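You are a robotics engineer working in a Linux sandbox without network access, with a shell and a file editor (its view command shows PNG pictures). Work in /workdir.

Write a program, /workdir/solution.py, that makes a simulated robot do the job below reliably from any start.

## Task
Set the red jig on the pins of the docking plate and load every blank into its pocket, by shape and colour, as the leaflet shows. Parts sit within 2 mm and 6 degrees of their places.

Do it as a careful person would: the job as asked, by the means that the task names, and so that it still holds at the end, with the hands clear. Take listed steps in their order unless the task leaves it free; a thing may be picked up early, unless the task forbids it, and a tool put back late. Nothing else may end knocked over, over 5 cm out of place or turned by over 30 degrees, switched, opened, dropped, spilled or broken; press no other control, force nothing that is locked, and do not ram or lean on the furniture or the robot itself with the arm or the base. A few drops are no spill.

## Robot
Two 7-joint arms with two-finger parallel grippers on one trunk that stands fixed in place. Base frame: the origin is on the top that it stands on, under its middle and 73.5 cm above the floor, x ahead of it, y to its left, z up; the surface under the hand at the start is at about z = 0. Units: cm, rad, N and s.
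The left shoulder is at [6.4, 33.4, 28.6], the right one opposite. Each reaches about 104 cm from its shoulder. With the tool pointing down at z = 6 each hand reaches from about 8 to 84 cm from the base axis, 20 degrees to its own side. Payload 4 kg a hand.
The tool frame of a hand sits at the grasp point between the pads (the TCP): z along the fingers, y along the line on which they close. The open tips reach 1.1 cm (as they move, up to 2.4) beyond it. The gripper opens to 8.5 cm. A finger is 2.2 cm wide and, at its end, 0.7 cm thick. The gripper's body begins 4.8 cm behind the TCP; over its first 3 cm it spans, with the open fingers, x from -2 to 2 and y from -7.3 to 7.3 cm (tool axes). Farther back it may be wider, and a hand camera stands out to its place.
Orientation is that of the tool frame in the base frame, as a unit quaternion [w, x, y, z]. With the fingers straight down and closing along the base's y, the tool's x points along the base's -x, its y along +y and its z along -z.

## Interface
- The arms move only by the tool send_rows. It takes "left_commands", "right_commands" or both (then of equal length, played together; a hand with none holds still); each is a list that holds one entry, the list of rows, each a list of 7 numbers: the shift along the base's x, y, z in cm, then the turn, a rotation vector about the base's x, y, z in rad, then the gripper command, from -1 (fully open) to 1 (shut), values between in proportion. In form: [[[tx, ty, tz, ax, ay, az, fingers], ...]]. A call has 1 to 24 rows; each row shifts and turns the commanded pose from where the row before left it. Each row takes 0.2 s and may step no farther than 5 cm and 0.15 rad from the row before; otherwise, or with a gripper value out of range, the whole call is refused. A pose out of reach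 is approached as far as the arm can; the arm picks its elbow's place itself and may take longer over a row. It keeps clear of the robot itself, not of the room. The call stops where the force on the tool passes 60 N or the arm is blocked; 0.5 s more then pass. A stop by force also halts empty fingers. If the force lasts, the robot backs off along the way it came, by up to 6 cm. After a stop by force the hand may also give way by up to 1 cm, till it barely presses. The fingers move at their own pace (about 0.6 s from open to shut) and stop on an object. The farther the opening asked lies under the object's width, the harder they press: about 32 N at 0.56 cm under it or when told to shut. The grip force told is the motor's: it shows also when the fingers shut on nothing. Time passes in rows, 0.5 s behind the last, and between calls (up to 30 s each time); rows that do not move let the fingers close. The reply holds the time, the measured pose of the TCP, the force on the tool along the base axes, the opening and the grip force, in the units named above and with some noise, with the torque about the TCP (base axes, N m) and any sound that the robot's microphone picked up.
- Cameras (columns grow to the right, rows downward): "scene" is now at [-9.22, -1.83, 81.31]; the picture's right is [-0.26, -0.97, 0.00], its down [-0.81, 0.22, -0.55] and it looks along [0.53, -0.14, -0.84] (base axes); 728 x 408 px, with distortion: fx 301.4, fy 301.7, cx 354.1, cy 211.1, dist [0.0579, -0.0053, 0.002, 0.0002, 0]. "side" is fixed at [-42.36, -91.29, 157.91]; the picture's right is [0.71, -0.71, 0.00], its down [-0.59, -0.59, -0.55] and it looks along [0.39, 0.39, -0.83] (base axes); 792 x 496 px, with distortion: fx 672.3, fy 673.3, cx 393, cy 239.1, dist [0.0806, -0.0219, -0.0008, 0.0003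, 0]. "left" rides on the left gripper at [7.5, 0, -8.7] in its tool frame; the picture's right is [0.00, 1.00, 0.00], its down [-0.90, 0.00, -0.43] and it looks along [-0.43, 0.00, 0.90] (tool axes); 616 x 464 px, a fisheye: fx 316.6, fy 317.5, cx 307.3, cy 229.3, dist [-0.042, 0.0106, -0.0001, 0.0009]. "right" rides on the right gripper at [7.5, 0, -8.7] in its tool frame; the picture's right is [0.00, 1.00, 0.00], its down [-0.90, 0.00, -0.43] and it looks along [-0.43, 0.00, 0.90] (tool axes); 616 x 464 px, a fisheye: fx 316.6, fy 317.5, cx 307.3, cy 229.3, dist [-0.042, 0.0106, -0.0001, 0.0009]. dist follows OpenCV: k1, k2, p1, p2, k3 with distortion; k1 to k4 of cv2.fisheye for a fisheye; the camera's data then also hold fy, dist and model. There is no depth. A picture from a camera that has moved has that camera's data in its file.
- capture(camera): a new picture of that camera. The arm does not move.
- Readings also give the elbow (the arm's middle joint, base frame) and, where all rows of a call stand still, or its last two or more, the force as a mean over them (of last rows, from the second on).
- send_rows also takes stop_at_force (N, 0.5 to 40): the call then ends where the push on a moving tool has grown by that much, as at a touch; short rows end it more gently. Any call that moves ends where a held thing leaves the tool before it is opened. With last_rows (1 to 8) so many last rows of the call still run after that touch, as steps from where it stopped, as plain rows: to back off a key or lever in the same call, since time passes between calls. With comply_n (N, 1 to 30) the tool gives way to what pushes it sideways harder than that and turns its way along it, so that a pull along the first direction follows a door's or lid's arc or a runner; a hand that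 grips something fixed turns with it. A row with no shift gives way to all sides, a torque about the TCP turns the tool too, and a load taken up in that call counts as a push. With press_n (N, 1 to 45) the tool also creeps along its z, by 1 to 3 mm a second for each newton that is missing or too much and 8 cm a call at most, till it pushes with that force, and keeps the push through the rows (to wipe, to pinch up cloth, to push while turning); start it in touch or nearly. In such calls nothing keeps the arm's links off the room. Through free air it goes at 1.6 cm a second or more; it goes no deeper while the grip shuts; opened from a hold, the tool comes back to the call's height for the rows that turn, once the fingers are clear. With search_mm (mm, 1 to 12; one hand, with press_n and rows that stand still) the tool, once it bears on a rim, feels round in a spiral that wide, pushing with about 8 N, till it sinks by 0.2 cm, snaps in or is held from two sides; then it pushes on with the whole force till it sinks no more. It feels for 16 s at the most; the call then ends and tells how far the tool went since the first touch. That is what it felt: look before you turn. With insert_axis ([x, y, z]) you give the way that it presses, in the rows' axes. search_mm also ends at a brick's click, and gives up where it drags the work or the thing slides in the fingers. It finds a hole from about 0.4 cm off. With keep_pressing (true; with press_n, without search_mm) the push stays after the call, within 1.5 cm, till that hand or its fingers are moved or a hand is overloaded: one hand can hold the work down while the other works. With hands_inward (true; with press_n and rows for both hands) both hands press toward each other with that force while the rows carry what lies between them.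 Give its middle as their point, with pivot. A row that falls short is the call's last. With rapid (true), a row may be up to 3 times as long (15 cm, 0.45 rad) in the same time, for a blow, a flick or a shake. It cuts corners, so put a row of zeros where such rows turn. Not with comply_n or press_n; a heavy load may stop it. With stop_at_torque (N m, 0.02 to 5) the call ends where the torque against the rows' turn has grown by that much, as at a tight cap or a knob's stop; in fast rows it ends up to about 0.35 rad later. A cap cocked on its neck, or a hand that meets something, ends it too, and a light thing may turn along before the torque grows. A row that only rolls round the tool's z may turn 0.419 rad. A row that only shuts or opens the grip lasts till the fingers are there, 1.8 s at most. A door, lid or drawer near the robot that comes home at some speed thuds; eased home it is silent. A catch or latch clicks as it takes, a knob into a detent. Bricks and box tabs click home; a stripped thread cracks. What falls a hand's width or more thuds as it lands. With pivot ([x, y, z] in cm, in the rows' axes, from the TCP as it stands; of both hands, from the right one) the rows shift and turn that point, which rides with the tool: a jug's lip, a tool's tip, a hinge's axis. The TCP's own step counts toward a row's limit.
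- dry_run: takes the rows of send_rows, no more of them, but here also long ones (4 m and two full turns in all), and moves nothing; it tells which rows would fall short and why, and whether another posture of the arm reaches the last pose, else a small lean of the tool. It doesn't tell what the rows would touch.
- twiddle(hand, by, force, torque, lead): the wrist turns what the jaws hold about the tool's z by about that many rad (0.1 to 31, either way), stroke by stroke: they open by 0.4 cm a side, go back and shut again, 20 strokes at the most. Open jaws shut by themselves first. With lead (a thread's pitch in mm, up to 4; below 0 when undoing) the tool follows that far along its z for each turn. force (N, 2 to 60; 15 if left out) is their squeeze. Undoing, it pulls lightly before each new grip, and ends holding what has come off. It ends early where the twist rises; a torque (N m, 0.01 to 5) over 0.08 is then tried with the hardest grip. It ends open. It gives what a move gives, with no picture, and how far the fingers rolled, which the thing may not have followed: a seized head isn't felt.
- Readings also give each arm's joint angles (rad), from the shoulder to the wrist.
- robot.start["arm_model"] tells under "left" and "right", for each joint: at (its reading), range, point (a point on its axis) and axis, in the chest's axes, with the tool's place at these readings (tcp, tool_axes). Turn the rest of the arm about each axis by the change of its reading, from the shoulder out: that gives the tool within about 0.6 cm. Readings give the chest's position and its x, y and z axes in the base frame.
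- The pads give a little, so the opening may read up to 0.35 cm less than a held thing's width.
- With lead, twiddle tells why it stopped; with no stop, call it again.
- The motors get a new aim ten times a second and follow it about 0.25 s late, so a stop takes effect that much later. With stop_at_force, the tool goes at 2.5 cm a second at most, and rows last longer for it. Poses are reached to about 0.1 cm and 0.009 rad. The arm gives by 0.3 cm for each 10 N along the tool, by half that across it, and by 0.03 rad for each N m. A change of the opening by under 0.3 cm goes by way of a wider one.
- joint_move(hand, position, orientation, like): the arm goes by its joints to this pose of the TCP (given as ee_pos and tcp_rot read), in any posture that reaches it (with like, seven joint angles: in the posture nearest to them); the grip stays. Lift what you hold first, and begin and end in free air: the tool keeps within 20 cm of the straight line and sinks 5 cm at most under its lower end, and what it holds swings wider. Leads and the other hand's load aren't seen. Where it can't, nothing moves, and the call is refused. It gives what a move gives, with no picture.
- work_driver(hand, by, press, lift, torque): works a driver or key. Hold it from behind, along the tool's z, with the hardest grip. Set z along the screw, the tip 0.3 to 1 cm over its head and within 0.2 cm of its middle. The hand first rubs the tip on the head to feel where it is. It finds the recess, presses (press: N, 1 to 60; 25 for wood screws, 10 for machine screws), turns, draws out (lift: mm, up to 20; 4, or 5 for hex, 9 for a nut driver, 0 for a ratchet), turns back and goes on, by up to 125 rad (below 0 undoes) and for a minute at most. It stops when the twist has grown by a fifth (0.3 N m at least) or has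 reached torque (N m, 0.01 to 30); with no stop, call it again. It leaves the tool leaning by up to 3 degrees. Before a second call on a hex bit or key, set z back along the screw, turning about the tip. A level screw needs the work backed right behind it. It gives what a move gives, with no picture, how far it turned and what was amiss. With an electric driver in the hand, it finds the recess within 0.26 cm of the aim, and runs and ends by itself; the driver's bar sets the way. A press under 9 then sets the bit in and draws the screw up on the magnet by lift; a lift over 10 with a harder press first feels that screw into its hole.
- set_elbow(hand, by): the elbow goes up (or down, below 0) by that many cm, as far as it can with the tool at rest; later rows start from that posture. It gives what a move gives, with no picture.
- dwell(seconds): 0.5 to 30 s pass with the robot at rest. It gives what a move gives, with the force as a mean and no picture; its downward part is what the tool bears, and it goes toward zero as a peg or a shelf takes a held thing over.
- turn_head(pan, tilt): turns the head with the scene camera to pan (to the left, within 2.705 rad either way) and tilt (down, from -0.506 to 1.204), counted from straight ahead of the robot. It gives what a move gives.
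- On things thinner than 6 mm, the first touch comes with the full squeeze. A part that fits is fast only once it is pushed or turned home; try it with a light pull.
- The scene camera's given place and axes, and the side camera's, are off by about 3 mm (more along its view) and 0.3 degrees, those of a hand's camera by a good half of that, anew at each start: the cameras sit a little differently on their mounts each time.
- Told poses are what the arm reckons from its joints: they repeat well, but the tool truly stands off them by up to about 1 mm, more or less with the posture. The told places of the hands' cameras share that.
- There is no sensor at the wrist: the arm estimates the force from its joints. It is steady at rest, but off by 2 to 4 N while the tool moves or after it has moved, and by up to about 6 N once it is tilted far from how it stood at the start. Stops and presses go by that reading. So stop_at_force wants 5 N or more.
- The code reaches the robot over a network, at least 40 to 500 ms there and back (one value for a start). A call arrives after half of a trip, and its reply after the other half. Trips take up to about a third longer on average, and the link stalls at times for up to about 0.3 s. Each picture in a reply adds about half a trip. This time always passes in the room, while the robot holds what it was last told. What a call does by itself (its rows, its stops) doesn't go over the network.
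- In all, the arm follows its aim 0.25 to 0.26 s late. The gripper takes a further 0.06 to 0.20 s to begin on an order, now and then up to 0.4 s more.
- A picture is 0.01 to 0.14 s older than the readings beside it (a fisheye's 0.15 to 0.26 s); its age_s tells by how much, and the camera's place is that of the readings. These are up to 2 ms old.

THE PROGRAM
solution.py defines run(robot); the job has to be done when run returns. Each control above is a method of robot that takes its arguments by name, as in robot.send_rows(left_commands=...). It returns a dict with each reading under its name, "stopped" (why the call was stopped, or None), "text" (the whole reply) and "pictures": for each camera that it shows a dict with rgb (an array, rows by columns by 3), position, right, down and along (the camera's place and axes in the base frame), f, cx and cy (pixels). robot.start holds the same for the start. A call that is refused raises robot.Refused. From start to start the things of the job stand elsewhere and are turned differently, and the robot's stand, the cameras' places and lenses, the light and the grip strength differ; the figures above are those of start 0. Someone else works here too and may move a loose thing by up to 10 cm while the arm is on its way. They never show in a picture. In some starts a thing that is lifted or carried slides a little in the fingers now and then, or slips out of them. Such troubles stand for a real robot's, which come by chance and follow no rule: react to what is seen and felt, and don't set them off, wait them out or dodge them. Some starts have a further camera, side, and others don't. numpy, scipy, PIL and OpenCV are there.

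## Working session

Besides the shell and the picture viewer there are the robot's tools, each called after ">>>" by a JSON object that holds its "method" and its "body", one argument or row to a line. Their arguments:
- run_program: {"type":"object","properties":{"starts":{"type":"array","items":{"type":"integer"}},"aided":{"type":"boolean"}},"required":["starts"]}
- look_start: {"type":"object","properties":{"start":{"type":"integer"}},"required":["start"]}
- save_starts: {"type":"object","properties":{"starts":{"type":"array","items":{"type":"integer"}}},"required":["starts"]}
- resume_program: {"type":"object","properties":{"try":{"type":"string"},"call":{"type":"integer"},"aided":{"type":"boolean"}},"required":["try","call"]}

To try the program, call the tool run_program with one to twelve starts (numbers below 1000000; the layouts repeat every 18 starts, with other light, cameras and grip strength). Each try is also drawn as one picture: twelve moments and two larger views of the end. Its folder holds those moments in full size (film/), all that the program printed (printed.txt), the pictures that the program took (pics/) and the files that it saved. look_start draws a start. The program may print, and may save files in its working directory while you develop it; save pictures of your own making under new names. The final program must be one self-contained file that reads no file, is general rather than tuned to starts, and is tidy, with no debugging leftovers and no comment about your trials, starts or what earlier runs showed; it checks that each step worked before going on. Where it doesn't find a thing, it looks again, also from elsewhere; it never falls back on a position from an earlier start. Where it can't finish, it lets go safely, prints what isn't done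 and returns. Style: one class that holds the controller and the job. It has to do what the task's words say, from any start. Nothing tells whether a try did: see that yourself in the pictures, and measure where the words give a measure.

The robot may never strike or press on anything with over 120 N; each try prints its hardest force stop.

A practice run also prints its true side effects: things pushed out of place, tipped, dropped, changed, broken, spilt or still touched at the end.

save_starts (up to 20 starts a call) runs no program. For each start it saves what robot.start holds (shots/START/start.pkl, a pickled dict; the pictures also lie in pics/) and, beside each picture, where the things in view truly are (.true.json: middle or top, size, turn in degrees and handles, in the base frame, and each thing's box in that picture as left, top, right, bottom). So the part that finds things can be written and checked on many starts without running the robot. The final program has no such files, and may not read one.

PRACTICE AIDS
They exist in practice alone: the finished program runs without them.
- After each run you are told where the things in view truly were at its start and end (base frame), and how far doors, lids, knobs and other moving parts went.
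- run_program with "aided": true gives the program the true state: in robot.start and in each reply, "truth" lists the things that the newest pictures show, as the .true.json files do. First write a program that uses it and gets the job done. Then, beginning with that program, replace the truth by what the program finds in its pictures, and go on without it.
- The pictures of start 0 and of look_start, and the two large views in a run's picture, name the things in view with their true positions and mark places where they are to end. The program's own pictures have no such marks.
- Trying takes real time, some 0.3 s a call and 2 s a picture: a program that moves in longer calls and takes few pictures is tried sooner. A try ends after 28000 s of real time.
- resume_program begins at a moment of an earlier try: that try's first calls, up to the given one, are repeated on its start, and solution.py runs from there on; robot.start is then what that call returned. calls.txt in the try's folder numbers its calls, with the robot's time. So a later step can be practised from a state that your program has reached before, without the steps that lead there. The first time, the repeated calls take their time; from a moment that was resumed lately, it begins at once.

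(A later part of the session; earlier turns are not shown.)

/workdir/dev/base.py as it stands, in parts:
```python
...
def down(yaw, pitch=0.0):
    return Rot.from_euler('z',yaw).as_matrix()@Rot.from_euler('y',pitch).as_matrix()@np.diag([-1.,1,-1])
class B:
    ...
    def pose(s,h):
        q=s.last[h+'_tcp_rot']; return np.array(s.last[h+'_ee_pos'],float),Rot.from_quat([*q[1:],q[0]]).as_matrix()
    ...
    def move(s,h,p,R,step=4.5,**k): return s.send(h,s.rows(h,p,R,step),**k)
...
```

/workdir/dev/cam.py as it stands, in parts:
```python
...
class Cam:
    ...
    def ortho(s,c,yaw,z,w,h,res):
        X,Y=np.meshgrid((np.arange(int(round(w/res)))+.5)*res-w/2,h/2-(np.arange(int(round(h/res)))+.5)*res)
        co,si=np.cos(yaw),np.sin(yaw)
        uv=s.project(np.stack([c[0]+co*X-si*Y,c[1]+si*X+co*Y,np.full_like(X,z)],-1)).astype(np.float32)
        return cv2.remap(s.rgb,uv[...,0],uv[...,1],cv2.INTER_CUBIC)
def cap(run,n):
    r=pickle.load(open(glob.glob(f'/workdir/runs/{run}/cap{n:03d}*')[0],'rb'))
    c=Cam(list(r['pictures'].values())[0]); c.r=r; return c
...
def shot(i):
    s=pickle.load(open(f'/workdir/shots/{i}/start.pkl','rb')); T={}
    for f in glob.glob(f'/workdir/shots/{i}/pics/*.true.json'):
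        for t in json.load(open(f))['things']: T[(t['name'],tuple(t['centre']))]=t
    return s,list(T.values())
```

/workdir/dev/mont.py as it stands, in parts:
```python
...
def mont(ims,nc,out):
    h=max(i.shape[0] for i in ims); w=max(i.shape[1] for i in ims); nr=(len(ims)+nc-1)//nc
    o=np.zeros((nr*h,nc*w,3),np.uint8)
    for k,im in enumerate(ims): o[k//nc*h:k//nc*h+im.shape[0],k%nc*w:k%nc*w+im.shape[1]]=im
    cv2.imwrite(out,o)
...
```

View /workdir/dev/s1.png

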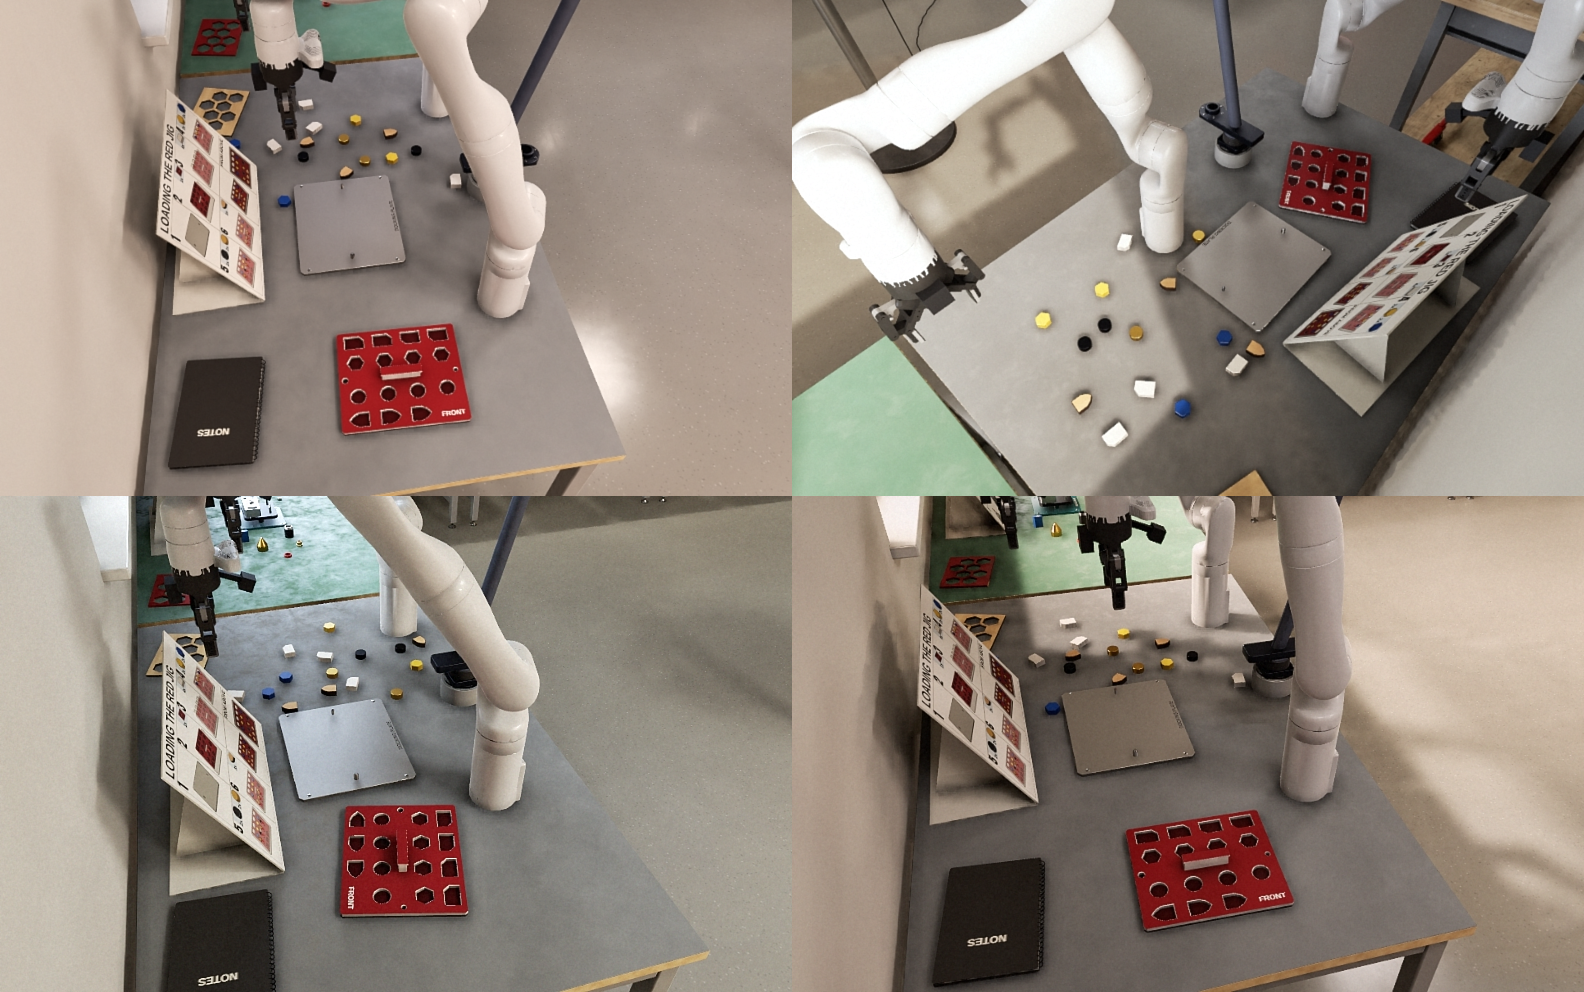

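```bash
cd /workdir; cat dev/base.py > solution.py; cat >> solution.py <<'E'
def run(robot):
    b=B(robot)
    SH={'left':np.array([6,33.]),'right':np.array([6,-33.])}
    def az(h,p): d=np.array(p[:2])-SH[h]; return np.arctan2(d[1],d[0])
    b.move('left',[40,33,25],down(0)); b.move('left',[40,33,25],down(1.57)); b.move('left',[40,33,25],down(3.14))
    b.move('right',[40,-33,25],down(0)); b.move('right',[40,-33,25],down(1.57)); b.move('right',[40,-33,25],down(3.14))
    print(b.last['text'])
    pts=[(15.7,-28.2),(15.3,-33.8),(13.2,1.3),(7.5,-3.2),(12.1,-27.6),(0.6,-40.7),(5.5,-19.3),(6.8,-13.5),(8.4,-22.1),(2.5,-23.4),(9.7,-25.2),(14.7,-37.4),(18.8,-28),(23,-33),(16,-42.2),(6.5,-49.4),(24,8.8),(45,24)]
    for h in ('right','left'):
        if h=='left':
            b.move('right',[30,-65,25],down(2.4))
        else:
            b.move('left',[40,50,25],down(3.14))
        for p in pts:
            out=''; msgs={}
            for psi in np.radians(np.arange(15,360,30)):
                p0,R0=b.pose(h)
                yaw=az(h,p)+psi
                via=np.array([max(p[0],28),p[1],14.])
                yv=az(h,via)+psi
                rows=[[*(via-p0),0,0,yv-3.14,-1],[p[0]-via[0],0,0,0,0,yaw-yv,.2],[0,0,-11,0,0,0,.2]]
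                r=robot.dry_run(**{h+'_commands':[[[float(x) for x in r] for r in rows]]})
                t=r['text']
                if 'every row' in t: out+=' ok '
                else:
                    out+=' '+t.split('short: ')[1].split('(')[0].replace('row','').replace('s','').replace(' ','').replace(',','')+' '; msgs[round(np.degrees(yaw))]=t
            print(h,p,'az %.0f'%np.degrees(az(h,p)),out)
            for k,v in msgs.items(): print('      #',k,v)
E
```

```text
(no output)
```

>>> {"method": "run_program", "body": {
  "starts": [16],
  "aided": true
}}

```text
start 16: the program ran to its end; ended at 42 s after 440 calls; force stops 0; side effects: none; picture: runs/005_start16/film.png
truly, at the start (base frame, cm): red jig middle [30.0, 47.7, 1.7], turned 177.0 degrees; white name blank middle [42.6, -38.8, 0.7], turned 6.0 degrees; white name blank middle [7.5, -3.2, 0.7], turned -97.0 degrees; white name blank middle [52.3, -23.1, 0.7], turned -58.0 degrees; white name blank middle [41.1, -28.8, 0.7], turned -137.0 degrees; blue hexagon blank middle [50.5, -2.9, 0.7], turned 50.0 degrees; yellow hexagon blank middle [29.5, -30.1, 0.7], turned 83.0 degrees; yellow hexagon blank middle [22.0, -13.8, 0.7], turned -143.0 degrees; blue hexagon blank middle [62.4, -25.2, 0.7], turned -93.0 degrees; gold round blank middle [33.6, -22.9, 0.7], turned -156.0 degrees; black round blank middle [15.2, -15.6, 0.7], turned -87.0 degrees; gold round blank middle [29.1, -13.8, 0.7], turned -83.0 degrees; black round blank middle [44.8, -17.8, 0.7], turned -101.0 degrees; beech shield blank middle [43.7, -22.9, 0.7], turned 22.0 degrees; beech shield blank middle [20.8, -23.2, 0.7], turned -177.0 degrees; beech shield blank middle [34.7, -9.9,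 0.7], turned 45.0 degrees
truly, at the end (base frame, cm): red jig middle [30.0, 47.7, 1.7], turned 177.0 degrees; white name blank middle [42.6, -38.8, 0.7], turned 6.0 degrees; white name blank middle [7.5, -3.2, 0.7], turned -97.0 degrees; white name blank middle [52.3, -23.1, 0.7], turned -58.0 degrees; white name blank middle [41.1, -28.8, 0.7], turned -137.0 degrees; blue hexagon blank middle [50.5, -2.9, 0.7], turned 50.0 degrees; yellow hexagon blank middle [29.5, -30.1, 0.7], turned 83.0 degrees; yellow hexagon blank middle [22.0, -13.8, 0.7], turned -143.0 degrees; blue hexagon blank middle [62.4, -25.2, 0.7], turned -93.0 degrees; gold round blank middle [33.6, -22.9, 0.7], turned -156.0 degrees; black round blank middle [15.2, -15.6, 0.7], turned -87.0 degrees; gold round blank middle [29.1, -13.8, 0.7], turned -83.0 degrees; black round blank middle [44.8, -17.8, 0.7], turned -101.0 degrees; beech shield blank middle [43.7, -22.9, 0.7], turned 22.0 degrees; beech shield blank middle [20.8, -23.2, 0.7], turned -177.0 degrees; beech shield blank middle [34.7, -9.9, 0.7], turned 45.0 degrees
ool turned by [-0.262, 0.035, 0.0] rad about the base axes)
left (6.5, -49.4) az -90  123  123  123  123  123  123  123  123  123  123  123  123 
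      # -75 left hand would fall short: row 1, 2, 3 (row 1: joint 4 at its end (1 is at the shoulder); short by 15.4 cm and 0.628 rad; no clear posture reaches the last pose from here)
      # -45 left hand would fall short: row 1, 2, 3 (row 1: joint 4 at its end (1 is at the shoulder); short by 15.3 cm and 0.541 rad; no clear posture reaches the last pose from here)
      # -15 left hand would fall short: row 1, 2, 3 (row 1: joint 4 at its end (1 is at the shoulder); short by 15.5 cm and 0.489 rad; no clear posture reaches the last pose from here)
      # 15 left hand would fall short: row 1, 2, 3 (row 1: joint 4 at its end (1 is at the shoulder); short by 15.4 cm and 0.384 rad; no clear posture reaches the last pose from here)
      # 45 left hand would fall short: row 1, 2, 3 (row 1: joint 4 at its end (1 is at the shoulder); short by 15.4 cm and 0.314 rad; no clear posture reaches the last pose from here)
      # 75 left hand would fall short: row 1, 2, 3 (row 1: joint 4 at its end (1 is at the shoulder); short by 15.4 cm and 0.244 rad; no clear posture reaches the last pose from here)
      # 105 left hand would fall short: row 1, 2, 3 (row 1: joint 4 at its end (1 is at the shoulder); short by 15.2 cm and 0.175 rad; no clear posture reaches the last pose from here)
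      # 135 left hand would fall short: row 1, 2, 3 (row 1: joint 4 at its end (1 is at the shoulder); short by 15.2 cm and 0.07 rad; no clear posture reaches the last pose from here)
      # 165 left hand would fall short: row 1, 2, 3 (row 1: joint 4 at its end (1 is at the shoulder); short by 15.2 cm and 0.0 rad; no clear posture reaches the last pose from here)
      # 195 left hand would fall short: row 1, 2, 3 (row 1: joint 4 at its end (1 is at the shoulder); short by 15.2 cm and 0.07 rad; no clear posture reaches the last pose from here)
      # 225 left hand would fall short: row 1, 2, 3 (row 1: joint 4 at its end (1 is at the shoulder); short by 15.2 cm and 0.157 rad; no clear posture reaches the last pose from here)
      # 255 left hand would fall short: row 1, 2, 3 (row 1: joint 4 at its end (1 is at the shoulder); short by 15.2 cm and 0.244 rad; no clear posture reaches the last pose from here)
left (24, 8.8) az -53  ok  ok  ok  ok  ok  ok  ok  ok  ok  ok  ok  ok 
left (45, 24) az -13  ok  ok  ok  ok  ok  ok  ok  ok  ok  ok  ok  ok
```

```bash
cd /workdir; R=runs/005_start16; grep -E "^(left|right) \(" $R/printed.txt; grep -A13 -E "^right \((7.5|12.1|0.6|15.7)" $R/printed.txt | cut -c1-330
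```

```text
right (15.7, -28.2) az 26  23  23  23  23  23  23  23  23  23  23  23  23 
right (15.3, -33.8) az -5  23  23  23  23  23  23  23  23  23  23  23  23 
right (13.2, 1.3) az 78  ok  ok  ok  ok  ok  ok  ok  ok  ok  ok  ok  ok 
right (7.5, -3.2) az 87  3  ok  ok  ok  3  3  3  3  3  3  3  3 
right (12.1, -27.6) az 42  23  23  23  23  23  23  23  23  23  23  23  23 
right (0.6, -40.7) az -125  23  23  23  23  23  23  23  23  23  23  23  23 
right (5.5, -19.3) az 92  23  23  23  23  23  23  23  23  23  23  23  23 
right (6.8, -13.5) az 88  3  3  3  3  3  3  3  3  3  3  3  3 
right (8.4, -22.1) az 78  23  23  23  23  23  23  23  23  23  23  23  23 
right (2.5, -23.4) az 110  23  23  23  23  23  23  23  23  23  23  23  23 
right (9.7, -25.2) az 65  23  23  23  23  23  23  23  23  23  23  23  23 
right (14.7, -37.4) az -27  23  23  23  23  23  23  23  23  23  23  23  23 
right (18.8, -28) az 21  23  23  23  23  23  23  23  23  23  23  23  23 
right (23, -33) az 0  23  23  23  23  23  23  23  23  23  23  23  23 
right (16, -42.2) az -43  23  23  23  23  23  23  23  23  23  23  23  23 
right (6.5, -49.4) az -88  3  3  23  23  23  23  23  23  3  3  3  3 
right (24, 8.8) az 67  ok  ok  ok  ok  ok  ok  ok  ok  ok  ok  ok  ok 
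right (45, 24) az 56  ok  ok  ok  ok  ok  ok  ok  ok  ok  ok  ok  ok 
left (15.7, -28.2) az -81  23  23  23  23  23  23  23  23  2  23  23  23 
left (15.3, -33.8) az -82  23  23  23  23  23  23  23  23  23  23  23  23 
left (13.2, 1.3) az -77  ok  ok  ok  ok  ok  ok  ok  ok  ok  ok  ok  ok 
left (7.5, -3.2) az -88  3  3  3  3  3  3  3  ok  ok  3  3  3 
left (12.1, -27.6) az -84  23  23  23  23  23  23  23  23  23  23  23  23 
left (0.6, -40.7) az -94  123  123  123  123  123  123  123  123  123  123  123  123 
left (5.5, -19.3) az -91  ok  ok  ok  ok  23  23  23  23  ok  ok  ok  ok 
left (6.8, -13.5) az -89  ok  ok  ok  ok  ok  ok  ok  ok  ok  ok  ok  ok 
left (8.4, -22.1) az -88  2  23  23  23  23  23  23  23  23  23  23  2 
left (2.5, -23.4) az -94  23  23  23  23  23  23  23  23  23  23  23  23 
left (9.7, -25.2) az -86  23  23  23  23  23  23  23  23  23  23  23  23 
left (14.7, -37.4) az -83  123  123  123  123  123  123  123  123  123  123  123  123 
left (18.8, -28) az -78  ok  ok  23  23  ok  ok  ok  ok  ok  ok  ok  ok 
left (23, -33) az -76  ok  ok  ok  ok  ok  ok  ok  ok  ok  ok  ok  ok 
left (16, -42.2) az -82  123  123  123  123  123  123  123  123  123  123  123  123 
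left (6.5, -49.4) az -90  123  123  123  123  123  123  123  123  123  123  123  123 
left (24, 8.8) az -53  ok  ok  ok  ok  ok  ok  ok  ok  ok  ok  ok  ok 
left (45, 24) az -13  ok  ok  ok  ok  ok  ok  ok  ok  ok  ok  ok  ok 
right (15.7, -28.2) az 26  23  23  23  23  23  23  23  23  23  23  23  23 
      # 41 right hand would fall short: row 2, 3 (row 2: joint 4 at its end (1 is at the shoulder); short by 8.0 cm and 0.157 rad; no clear posture reaches the last pose from here; it does with the tool turned by [-0.349, 0.401, 0.0] rad about the base axes)
      # 71 right hand would fall short: row 2, 3 (row 2: joint 4 at its end (1 is at the shoulder); short by 6.3 cm and 0.122 rad; no clear posture reaches the last pose from here; it does with the tool turned by [-0.489, 0.175, 0.0] rad about the base axes)
      # 101 right hand would fall short: row 2, 3 (row 2: joint 4 at its end (1 is at the shoulder); short by 6.3 cm and 0.122 rad; no clear posture reaches the last pose from here; it does with the tool turned by [-0.436, 0.297, 0.0] rad about the base axes)
      # 131 right hand would fall short: row 2, 3 (row 2: joint 4 at its end (1 is at the shoulder); short by 6.3 cm and 0.122 rad; no clear posture reaches the last pose from here; it does with the tool turned by [-0.349, 0.401, 0.0] rad about the base axes)
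      # 161 right hand would fall short: row 2, 3 (row 2: joint 4 at its end (1 is at the shoulder); short by 6.3 cm and 0.122 rad; no clear posture reaches the last pose from here; it does with the tool turned by [-0.489, 0.175, 0.0] rad about the base axes)
      # 191 right hand would fall short: row 2, 3 (row 2: joint 4 at its end (1 is at the shoulder); short by 6.3 cm and 0.122 rad; no clear posture reaches the last pose from here; it does with the tool turned by [-0.436, 0.297, 0.0] rad about the base axes)
      # 221 right hand would fall short: row 2, 3 (row 2: joint 4 at its end (1 is at the shoulder); short by 6.3 cm and 0.122 rad; no clear posture reaches the last pose from here; it does with the tool turned by [-0.349, 0.401, 0.0] rad about the base axes)
      # 251 right hand would fall short: row 2, 3 (row 2: joint 4 at its end (1 is at the shoulder); short by 6.3 cm and 0.122 rad; no clear posture reaches the last pose from here; it does with the tool turned by [0.175, 0.489, 0.0] rad about the base axes)
      # 281 right hand would fall short: row 2, 3 (row 2: joint 4 at its end (1 is at the shoulder); short by 6.9 cm and 0.14 rad; no clear posture reaches the last pose from here; it does with the tool turned by [-0.105, 0.506, 0.0] rad about the base axes)
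      # 311 right hand would fall short: row 2, 3 (row 2: joint 4 at its end (1 is at the shoulder); short by 6.9 cm and 0.14 rad; no clear posture reaches the last pose from here; it does with the tool turned by [-0.349, 0.401, 0.0] rad about the base axes)
      # 341 right hand would fall short: row 2, 3 (row 2: joint 4 at its end (1 is at the shoulder); short by 6.9 cm and 0.14 rad; no clear posture reaches the last pose from here; it does with the tool turned by [-0.489, 0.175, 0.0] rad about the base axes)
      # 371 right hand would fall short: row 2, 3 (row 2: joint 4 at its end (1 is at the shoulder); short by 6.9 cm and 0.14 rad; no clear posture reaches the last pose from here; it does with the tool turned by [-0.436, 0.297, 0.0] rad about the base axes)
right (15.3, -33.8) az -5  23  23  23  23  23  23  23  23  23  23  23  23 
--
right (7.5, -3.2) az 87  3  ok  ok  ok  3  3  3  3  3  3  3  3 
      # 102 right hand would fall short: row 3 (row 3: the arm would meet the robot's body; short by 3.1 cm and 0.0 rad; no clear posture reaches the last pose from here)
      # 222 right hand would fall short: row 3 (row 3: the arm would meet the robot's body; short by 7.2 cm and 0.0 rad; no clear posture reaches the last pose from here)
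      # 252 right hand would fall short: row 3 (row 3: the arm would meet the robot's body; short by 8.3 cm and 0.0 rad; no clear posture reaches the last pose from here)
      # 282 right hand would fall short: row 3 (row 3: the arm would meet the robot's body; short by 3.1 cm and 0.0 rad; no clear posture reaches the last pose from here)
      # 312 right hand would fall short: row 3 (row 3: the arm would meet the robot's body; short by 1.2 cm and 0.0 rad; no clear posture reaches the last pose from here; it does with the tool turned by [-0.175, 0.192, 0.0] rad about the base axes)
      # 342 right hand would fall short: row 3 (row 3: the arm would meet the robot's body; short by 10.7 cm and 0.0 rad; no clear posture reaches the last pose from here; it does with the tool turned by [0.087, 0.244, 0.0] rad about the base axes)
      # 372 right hand would fall short: row 3 (row 3: the arm would meet the robot's body; short by 1.2 cm and 0.0 rad; no clear posture reaches the last pose from here; it does with the tool turned by [-0.052, 0.262, 0.0] rad about the base axes)
      # 402 right hand would fall short: row 3 (row 3: the arm would meet the robot's body; short by 7.2 cm and 0.0 rad; no clear posture reaches the last pose from here)
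      # 432 right hand would fall short: row 3 (row 3: the arm would meet the robot's body; short by 8.4 cm and 0.0 rad; no clear posture reaches the last pose from here)
right (12.1, -27.6) az 42  23  23  23  23  23  23  23  23  23  23  23  23 
      # 57 right hand would fall short: row 2, 3 (row 2: joint 4 at its end (1 is at the shoulder); short by 10.0 cm and 0.297 rad; no clear posture reaches the last pose from here)
      # 87 right hand would fall short: row 2, 3 (row 2: joint 4 at its end (1 is at the shoulder); short by 10.0 cm and 0.297 rad; no clear posture reaches the last pose from here)
      # 117 right hand would fall short: row 2, 3 (row 2: joint 4 at its end (1 is at the shoulder); short by 9.8 cm and 0.297 rad; no clear posture reaches the last pose from here)
      # 147 right hand would fall short: row 2, 3 (row 2: joint 4 at its end (1 is at the shoulder); short by 9.8 cm and 0.297 rad; no clear posture reaches the last pose from here)
      # 177 right hand would fall short: row 2, 3 (row 2: joint 4 at its end (1 is at the shoulder); short by 10.7 cm and 0.332 rad; no clear posture reaches the last pose from here)
      # 207 right hand would fall short: row 2, 3 (row 2: joint 4 at its end (1 is at the shoulder); short by 10.7 cm and 0.332 rad; no clear posture reaches the last pose from here; it does with the tool turned by [-0.227, 0.471, 0.0] rad about the base axes)
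      # 237 right hand would fall short: row 2, 3 (row 2: joint 4 at its end (1 is at the shoulder); short by 10.7 cm and 0.332 rad; no clear posture reaches the last pose from here; it does with the tool turned by [-0.436, 0.297, 0.0] rad about the base axes)
      # 267 right hand would fall short: row 2, 3 (row 2: joint 4 at its end (1 is at the shoulder); short by 9.1 cm and 0.279 rad; no clear posture reaches the last pose from here)
      # 297 right hand would fall short: row 2, 3 (row 2: joint 4 at its end (1 is at the shoulder); short by 10.7 cm and 0.332 rad; no clear posture reaches the last pose from here)
      # 327 right hand would fall short: row 2, 3 (row 2: joint 4 at its end (1 is at the shoulder); short by 10.7 cm and 0.332 rad; no clear posture reaches the last pose from here)
      # 357 right hand would fall short: row 2, 3 (row 2: joint 4 at its end (1 is at the shoulder); short by 10.7 cm and 0.332 rad; no clear posture reaches the last pose from here)
      # 387 right hand would fall short: row 2, 3 (row 2: joint 4 at its end (1 is at the shoulder); short by 10.7 cm and 0.332 rad; no clear posture reaches the last pose from here)
right (0.6, -40.7) az -125  23  23  23  23  23  23  23  23  23  23  23  23 
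      # -110 right hand would fall short: row 2, 3 (row 2: joint 4, 7 at its end (1 is at the shoulder); short by 22.6 cm and 1.518 rad; no clear posture reaches the last pose from here; it does with the tool turned by [0.489, -0.175, 0.0] rad about the base axes)
      # -80 right hand would fall short: row 2, 3 (row 2: joint 4 at its end (1 is at the shoulder); short by 20.3 cm and 1.361 rad; no clear posture reaches the last pose from here; it does with the tool turned by [0.436, -0.297, 0.0] rad about the base axes)
      # -50 right hand would fall short: row 2, 3 (row 2: joint 4 at its end (1 is at the shoulder); short by 20.3 cm and 1.361 rad; no clear posture reaches the last pose from here)
      # -20 right hand would fall short: row 2, 3 (row 2: joint 4 at its end (1 is at the shoulder); short by 20.3 cm and 1.361 rad; no clear posture reaches the last pose from here)
      # 10 right hand would fall short: row 2, 3 (row 2: joint 4 at its end (1 is at the shoulder); short by 20.3 cm and 1.361 rad; no clear posture reaches the last pose from here; it does with the tool turned by [0.436, -0.297, 0.0] rad about the base axes)
      # 40 right hand would fall short: row 2, 3 (row 2: joint 4 at its end (1 is at the shoulder); short by 20.8 cm and 1.396 rad; no clear posture reaches the last pose from here; it does with the tool turned by [0.524, -0.052, 0.0] rad about the base axes)
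      # 70 right hand would fall short: row 2, 3 (row 2: joint 4 at its end (1 is at the shoulder); short by 20.3 cm and 1.361 rad; no clear posture reaches the last pose from here; it does with the tool turned by [0.489, -0.175, 0.0] rad about the base axes)
      # 100 right hand would fall short: row 2, 3 (row 2: joint 4 at its end (1 is at the shoulder); short by 20.2 cm and 1.344 rad; no clear posture reaches the last pose from here; it does with the tool turned by [0.436, -0.297, 0.0] rad about the base axes)
      # 130 right hand would fall short: row 2, 3 (row 2: joint 4 at its end (1 is at the shoulder); short by 20.8 cm and 1.396 rad; no clear posture reaches the last pose from here)
      # 160 right hand would fall short: row 2, 3 (row 2: joint 4 at its end (1 is at the shoulder); short by 20.8 cm and 1.396 rad; no clear posture reaches the last pose from here)
      # 190 right hand would fall short: row 2, 3 (row 2: joint 4 at its end (1 is at the shoulder); short by 20.8 cm and 1.396 rad; no clear posture reaches the last pose from here; it does with the tool turned by [0.436, -0.297, 0.0] rad about the base axes)
      # 220 right hand would fall short: row 2, 3 (row 2: joint 4 at its end (1 is at the shoulder); short by 20.8 cm and 1.396 rad; no clear posture reaches the last pose from here; it does with the tool turned by [0.524, -0.052, 0.0] rad about the base axes)
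right (5.5, -19.3) az 92  23  23  23  23  23  23  23  23  23  23  23  23 
```

```bash
cd /workdir; python3 - <<'E'
import sys; sys.path.insert(0,'dev')
from cam import *; from mont import mont
def grid(o,res,step=0.5):
    o=o[:,:,::-1].copy(); h,w=o.shape[:2]
    for k in np.arange(-20,21):
        for l in np.arange(-20,21):
            cv2.circle(o,(int(w/2+k*step/res),int(h/2+l*step/res)),1 if (k or l) else 3,(0,255,0),-1)
    return o
ims=[]
for n,c,y in ((19,(34.5,-52),137),(20,(34.5,-52),137),(19,(32.3,-36.8),81),(21,(32.3,-36.8),81),(21,(39.2,-42.2),-21),(19,(44.8,-50.8),152)):
    ims.append(grid(cap('003_start0',n).ortho(c,np.radians(y),1.4,5.5,4.5,0.01),0.01))
J=np.array([29.3,18.4]); a=np.radians(-66); R=np.array([[np.cos(a),-np.sin(a)],[np.sin(a),np.cos(a)]])
for n,p in ((10,(2.9,-8.2)),(9,(8.7,8.2)),(10,(8.7,-3.6))):
    ims.append(grid(cap('003_start0',n).ortho(J+R@p,a,.8,5.5,4.5,0.01),0.01))
mont(ims,3,'dev/s1.png')
E
```

```text
(no output)
```

View /workdir/dev/s1.png

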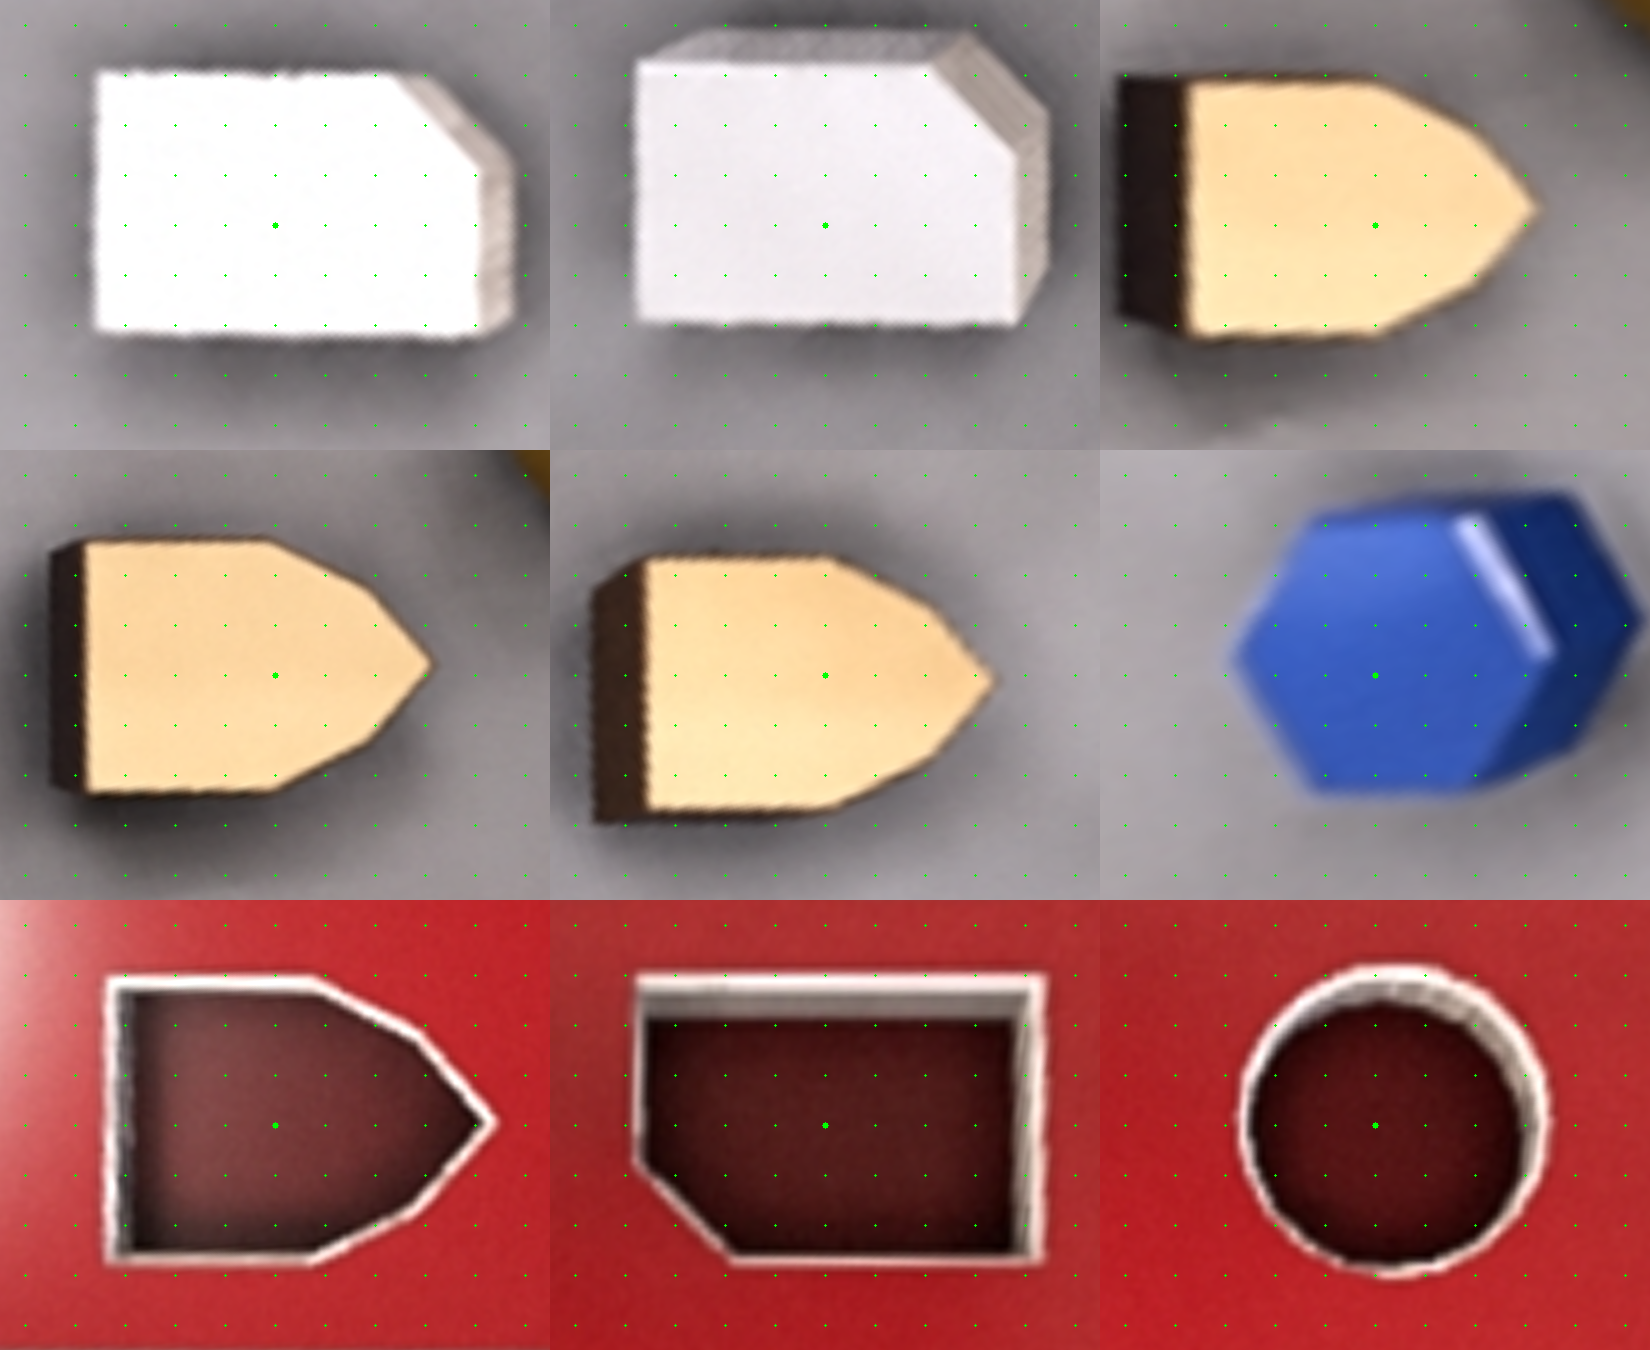

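```bash
cd /workdir; python3 - <<'E'
import sys; sys.path.insert(0,'dev')
from cam import *; from mont import mont
def zoom(c,box,k):
    im=cv2.resize(c.rgb[box[1]:box[3],box[0]:box[2],::-1],None,fx=k,fy=k,interpolation=cv2.INTER_CUBIC)
    for u in range((box[0]+19)//20*20,box[2],20):
        cv2.putText(im,str(u),(int((u-box[0]+.5)*k)-12,12),0,.4,(0,255,0),1)
        for v in range((box[1]+19)//20*20,box[3],20):
            cv2.circle(im,(int((u-box[0]+.5)*k),int((v-box[1]+.5)*k)),1,(0,255,0),-1)
            cv2.putText(im,str(v),(0,int((v-box[1]+.5)*k)+4),0,.4,(0,255,0),1)
    return im
s,T=shot(2)
a=Cam(s['pictures']['scene']); b=Cam(s['pictures']['side'])
cv2.imwrite('dev/s1.png',zoom(a,(220,0,660,408),3)); cv2.imwrite('dev/s2.png',zoom(b,(0,0,792,496),2))
E
```

```text
(no output)
```

View /workdir/dev/s1.png

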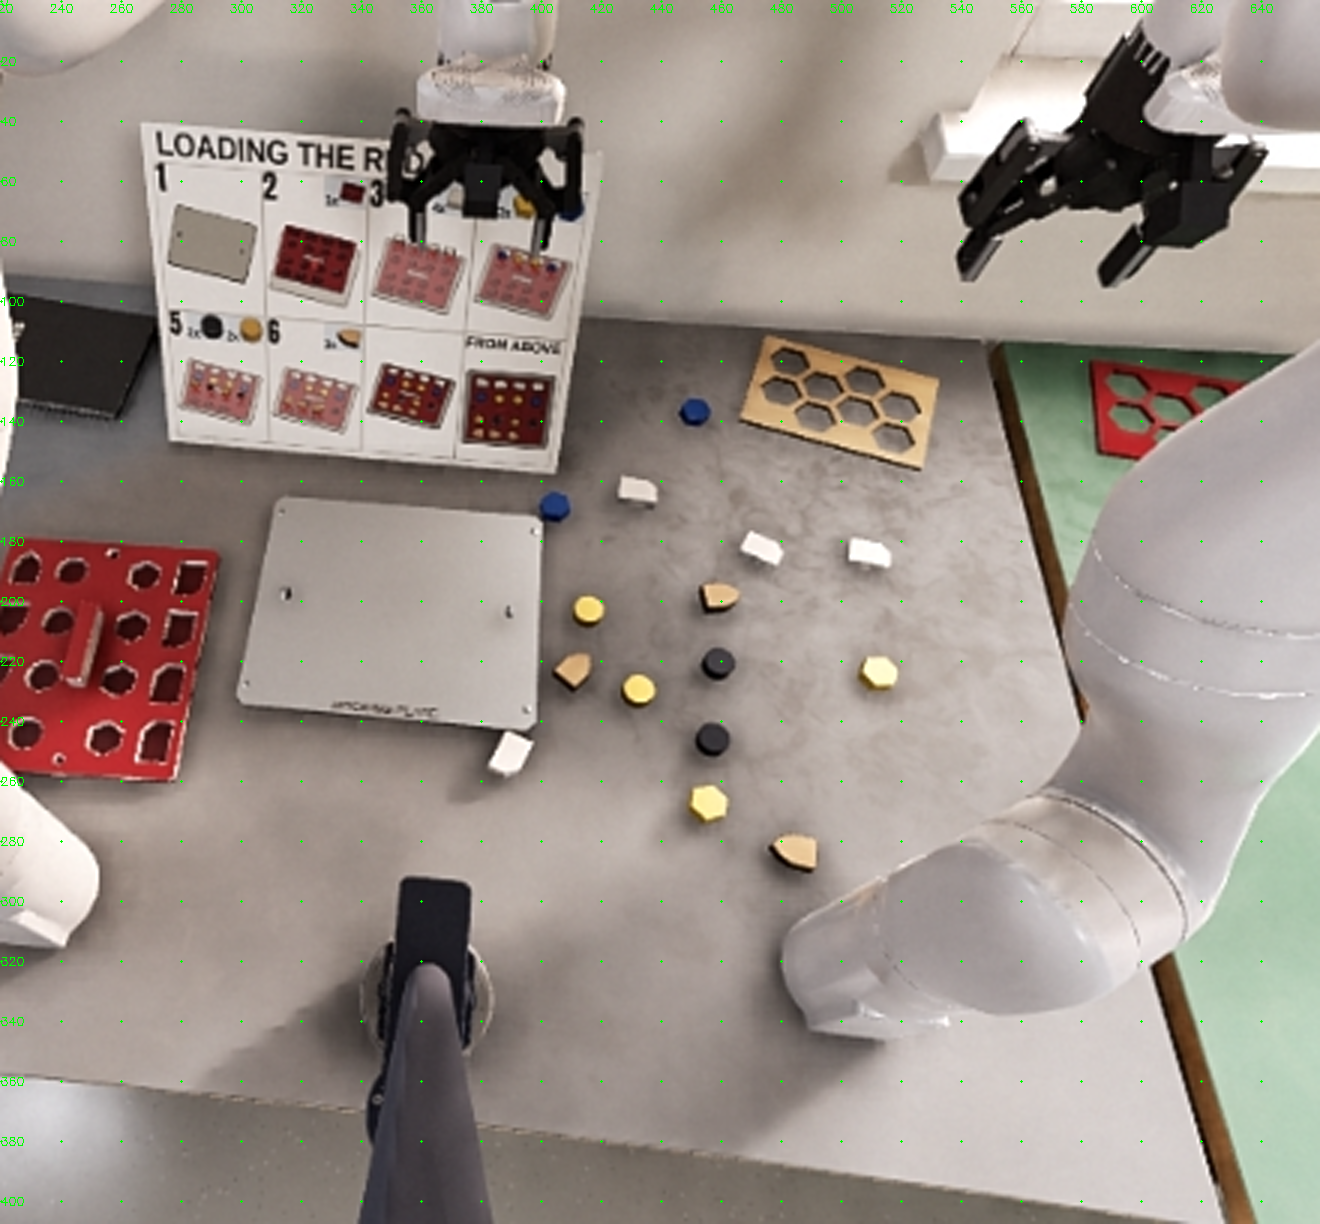

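View /workdir/dev/s2.png

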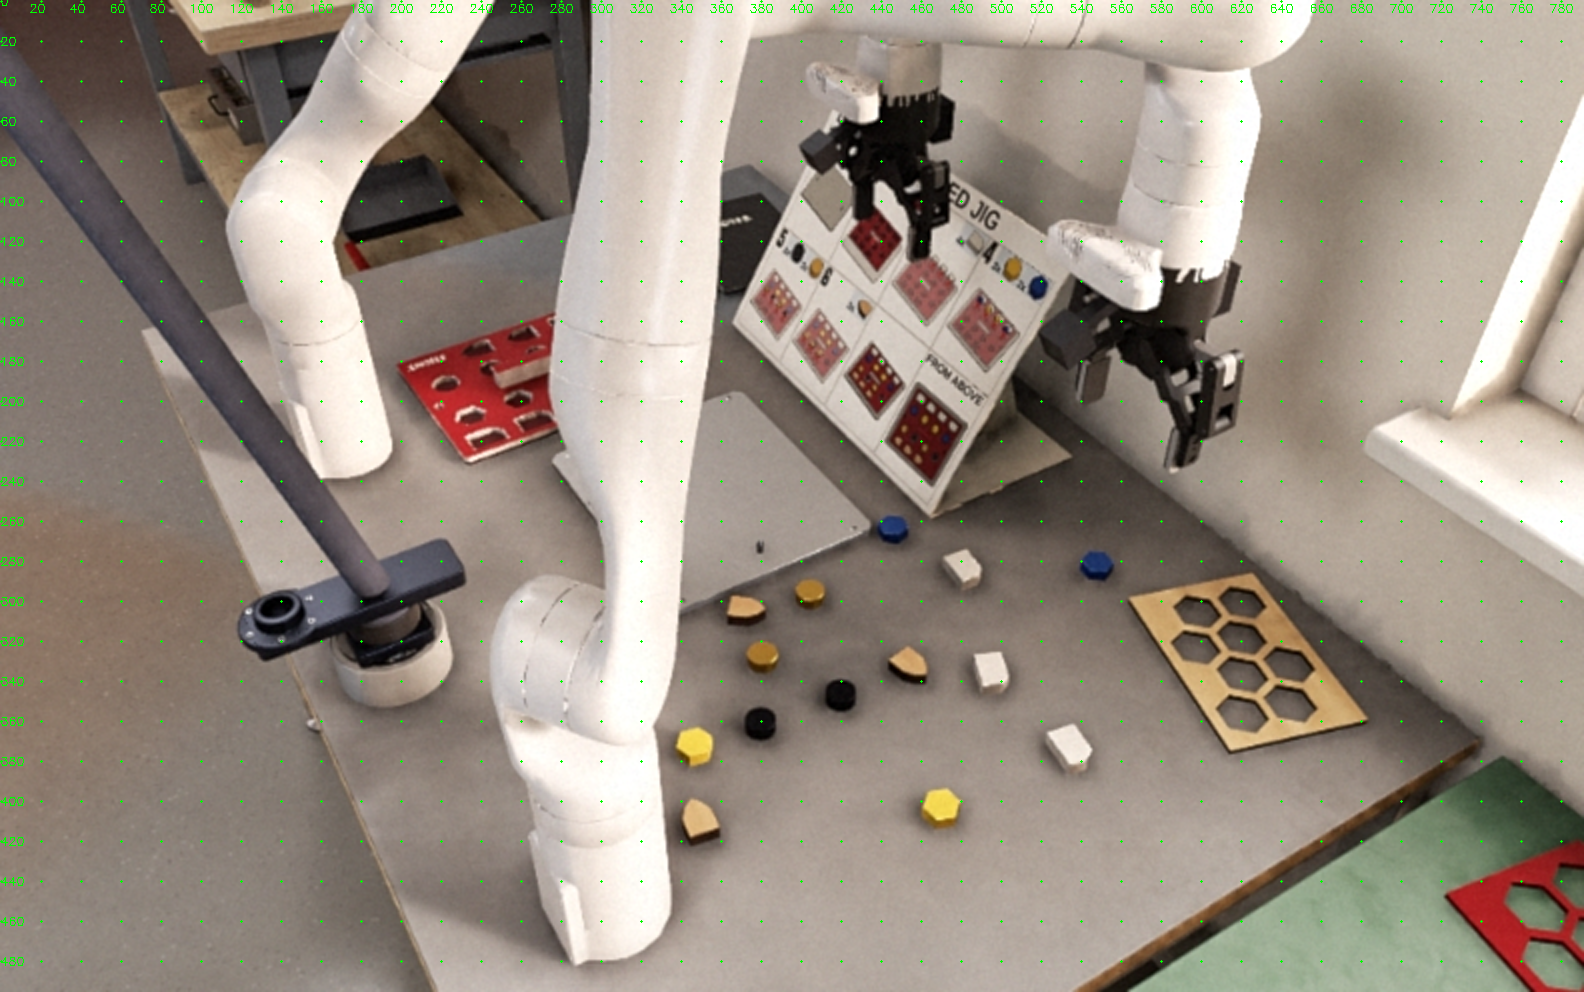

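```bash
cd /workdir; cat >> dev/cam.py <<'E'
def ray(c,uv):
    m=(np.array(uv,float)-c.c)/c.f
    if c.fish:
        x=cv2.fisheye.undistortPoints(np.array(uv,float).reshape(1,1,2),np.array([[c.f[0],0,c.c[0]],[0,c.f[1],c.c[1]],[0,0,1]]),c.k).ravel()
    else:
        x=cv2.undistortPoints(np.array(uv,float).reshape(1,1,2),np.array([[c.f[0],0,c.c[0]],[0,c.f[1],c.c[1]],[0,0,1]]),c.k).ravel()
    d=np.array([x[0],x[1],1])@c.R; return d/np.linalg.norm(d)
def tri(obs):
    A=np.zeros((3,3)); b=np.zeros(3)
    for c,uv in obs:
        d=ray(c,uv); M=np.eye(3)-np.outer(d,d); A+=M; b+=M@c.pos
    return np.linalg.solve(A,b)
def onz(c,uv,z):
    d=ray(c,uv); return c.pos+d*(z-c.pos[2])/d[2]
E
python3 - <<'E'
import sys; sys.path.insert(0,'dev')
from cam import *; from mont import mont
np.set_printoptions(precision=2,suppress=True)
s,T=shot(2)
a=Cam(s['pictures']['scene']); b=Cam(s['pictures']['side'])
A=lambda u,v:(220+u/3-.5,v/3-.5); Bb=lambda u,v:(u/2-.5,v/2-.5)
P={}
for n,p,q in (('BL',(168,440),(733,323)),('BR',(556,473),(933,517)),('TR',(603,153),(1078,268)),('sill',(922,135),(1366,440)),('m1',(399,879),(443,539)),('m2',(470,882),(465,562)),('tab',(985,340),(1481,742)),
 ('p2',(315,260),(874,240)),('p3',(418,275),(925,286)),('p4',(523,282),(982,328)),('p5',(219,389),(777,302)),('p6',(315,399),(820,345)),('p7',(411,395),(874,381)),('p8',(508,409),(927,433))):
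    P[n]=tri([(a,A(*p)),(b,Bb(*q))]); print(n,P[n])
Q=np.array([P[k] for k in P if k[0] in 'pBT']); c=Q.mean(0); n=np.linalg.svd(Q-c)[2][2]; print('normal',n,np.degrees(np.arccos(abs(n[2]))))
def pl(uv): d=ray(a,A(*uv)); return a.pos+d*((c-a.pos)@n)/(d@n)
bl,br,tl,tr=pl((168,440)),pl((556,473)),pl((141,122)),pl((603,153)); print(bl,br,tl,tr,np.linalg.norm(bl-br),np.linalg.norm(tl-tr),np.linalg.norm(tl-bl),np.linalg.norm(tr-br))
ex=(br-bl)/np.linalg.norm(br-bl); ey=(tl-bl)/np.linalg.norm(tl-bl); o=(bl+br)/2
for k,p in (('p1',(212,243)),('p2',(315,260)),('p3',(418,275)),('p4',(523,282)),('p5',(219,389)),('p6',(315,399)),('p7',(411,395)),('p8',(508,409))):
    q=pl(p)-o; print(k,round(q@ex,2),round(q@ey,2))
print('plate',onz(a,A(286,594),1),onz(a,A(509,611),1))
ims=[cap('003_start0',12).ortho([36.7,-14],-np.pi/2,0.6,32,28,0.04)[:,:,::-1]]
J=np.array([29.3,18.4])
ims.append(cap('003_start0',7).ortho(J,np.radians(-66),3.4,12,10,0.015)[:,:,::-1])
for n,box in ((10,(300,210,520,320)),(13,(200,90,310,190))):
    im=cap('003_start0',n).rgb[box[1]:box[3],box[0]:box[2],::-1]; ims.append(cv2.resize(im,None,fx=3.6,fy=3.6,interpolation=cv2.INTER_CUBIC))
ims[3]=np.hstack([ims[3],cv2.resize(cap('003_start0',14).rgb[225:325,220:330,::-1],None,fx=3.6,fy=3.6,interpolation=cv2.INTER_CUBIC)])
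mont(ims,2,'dev/s1.png')
E
```

```text
BL [53.18 32.63  1.07]
BR [53.35 -9.25  0.74]
TR [68.4  -9.19 26.14]
sill [ 75.68 -38.6   23.18]
m1 [ 6.55  2.68 10.6 ]
m2 [ 6.72 -2.54 11.8 ]
tab [ 76.56 -56.74   0.63]
p2 [62.51 16.5  18.  ]
p3 [62.35  6.6  17.36]
p4 [62.13 -3.4  17.72]
p5 [55.99 26.62  6.52]
p6 [55.73 16.54  6.41]
p7 [56.47  6.63  7.26]
p8 [56.31 -3.39  6.69]
normal [-0.87 -0.01  0.5 ] 60.07632273809185
[53.03 32.49  1.58] [53.26 -9.21  1.07] [67.78 32.13 27.2 ] [68.17 -9.06 26.97] 41.69654004640644 41.20144241094059 29.570456414161523 29.889509788635404
p1 -14.93 20.02
p2 -5.05 19.32
p3 4.88 18.75
p4 14.91 18.88
p5 -15.02 5.99
p6 -4.99 5.85
p7 4.94 7.14
p8 14.98 6.54
plate [35.7  16.98  1.  ] [36.   -5.08  1.  ]
```

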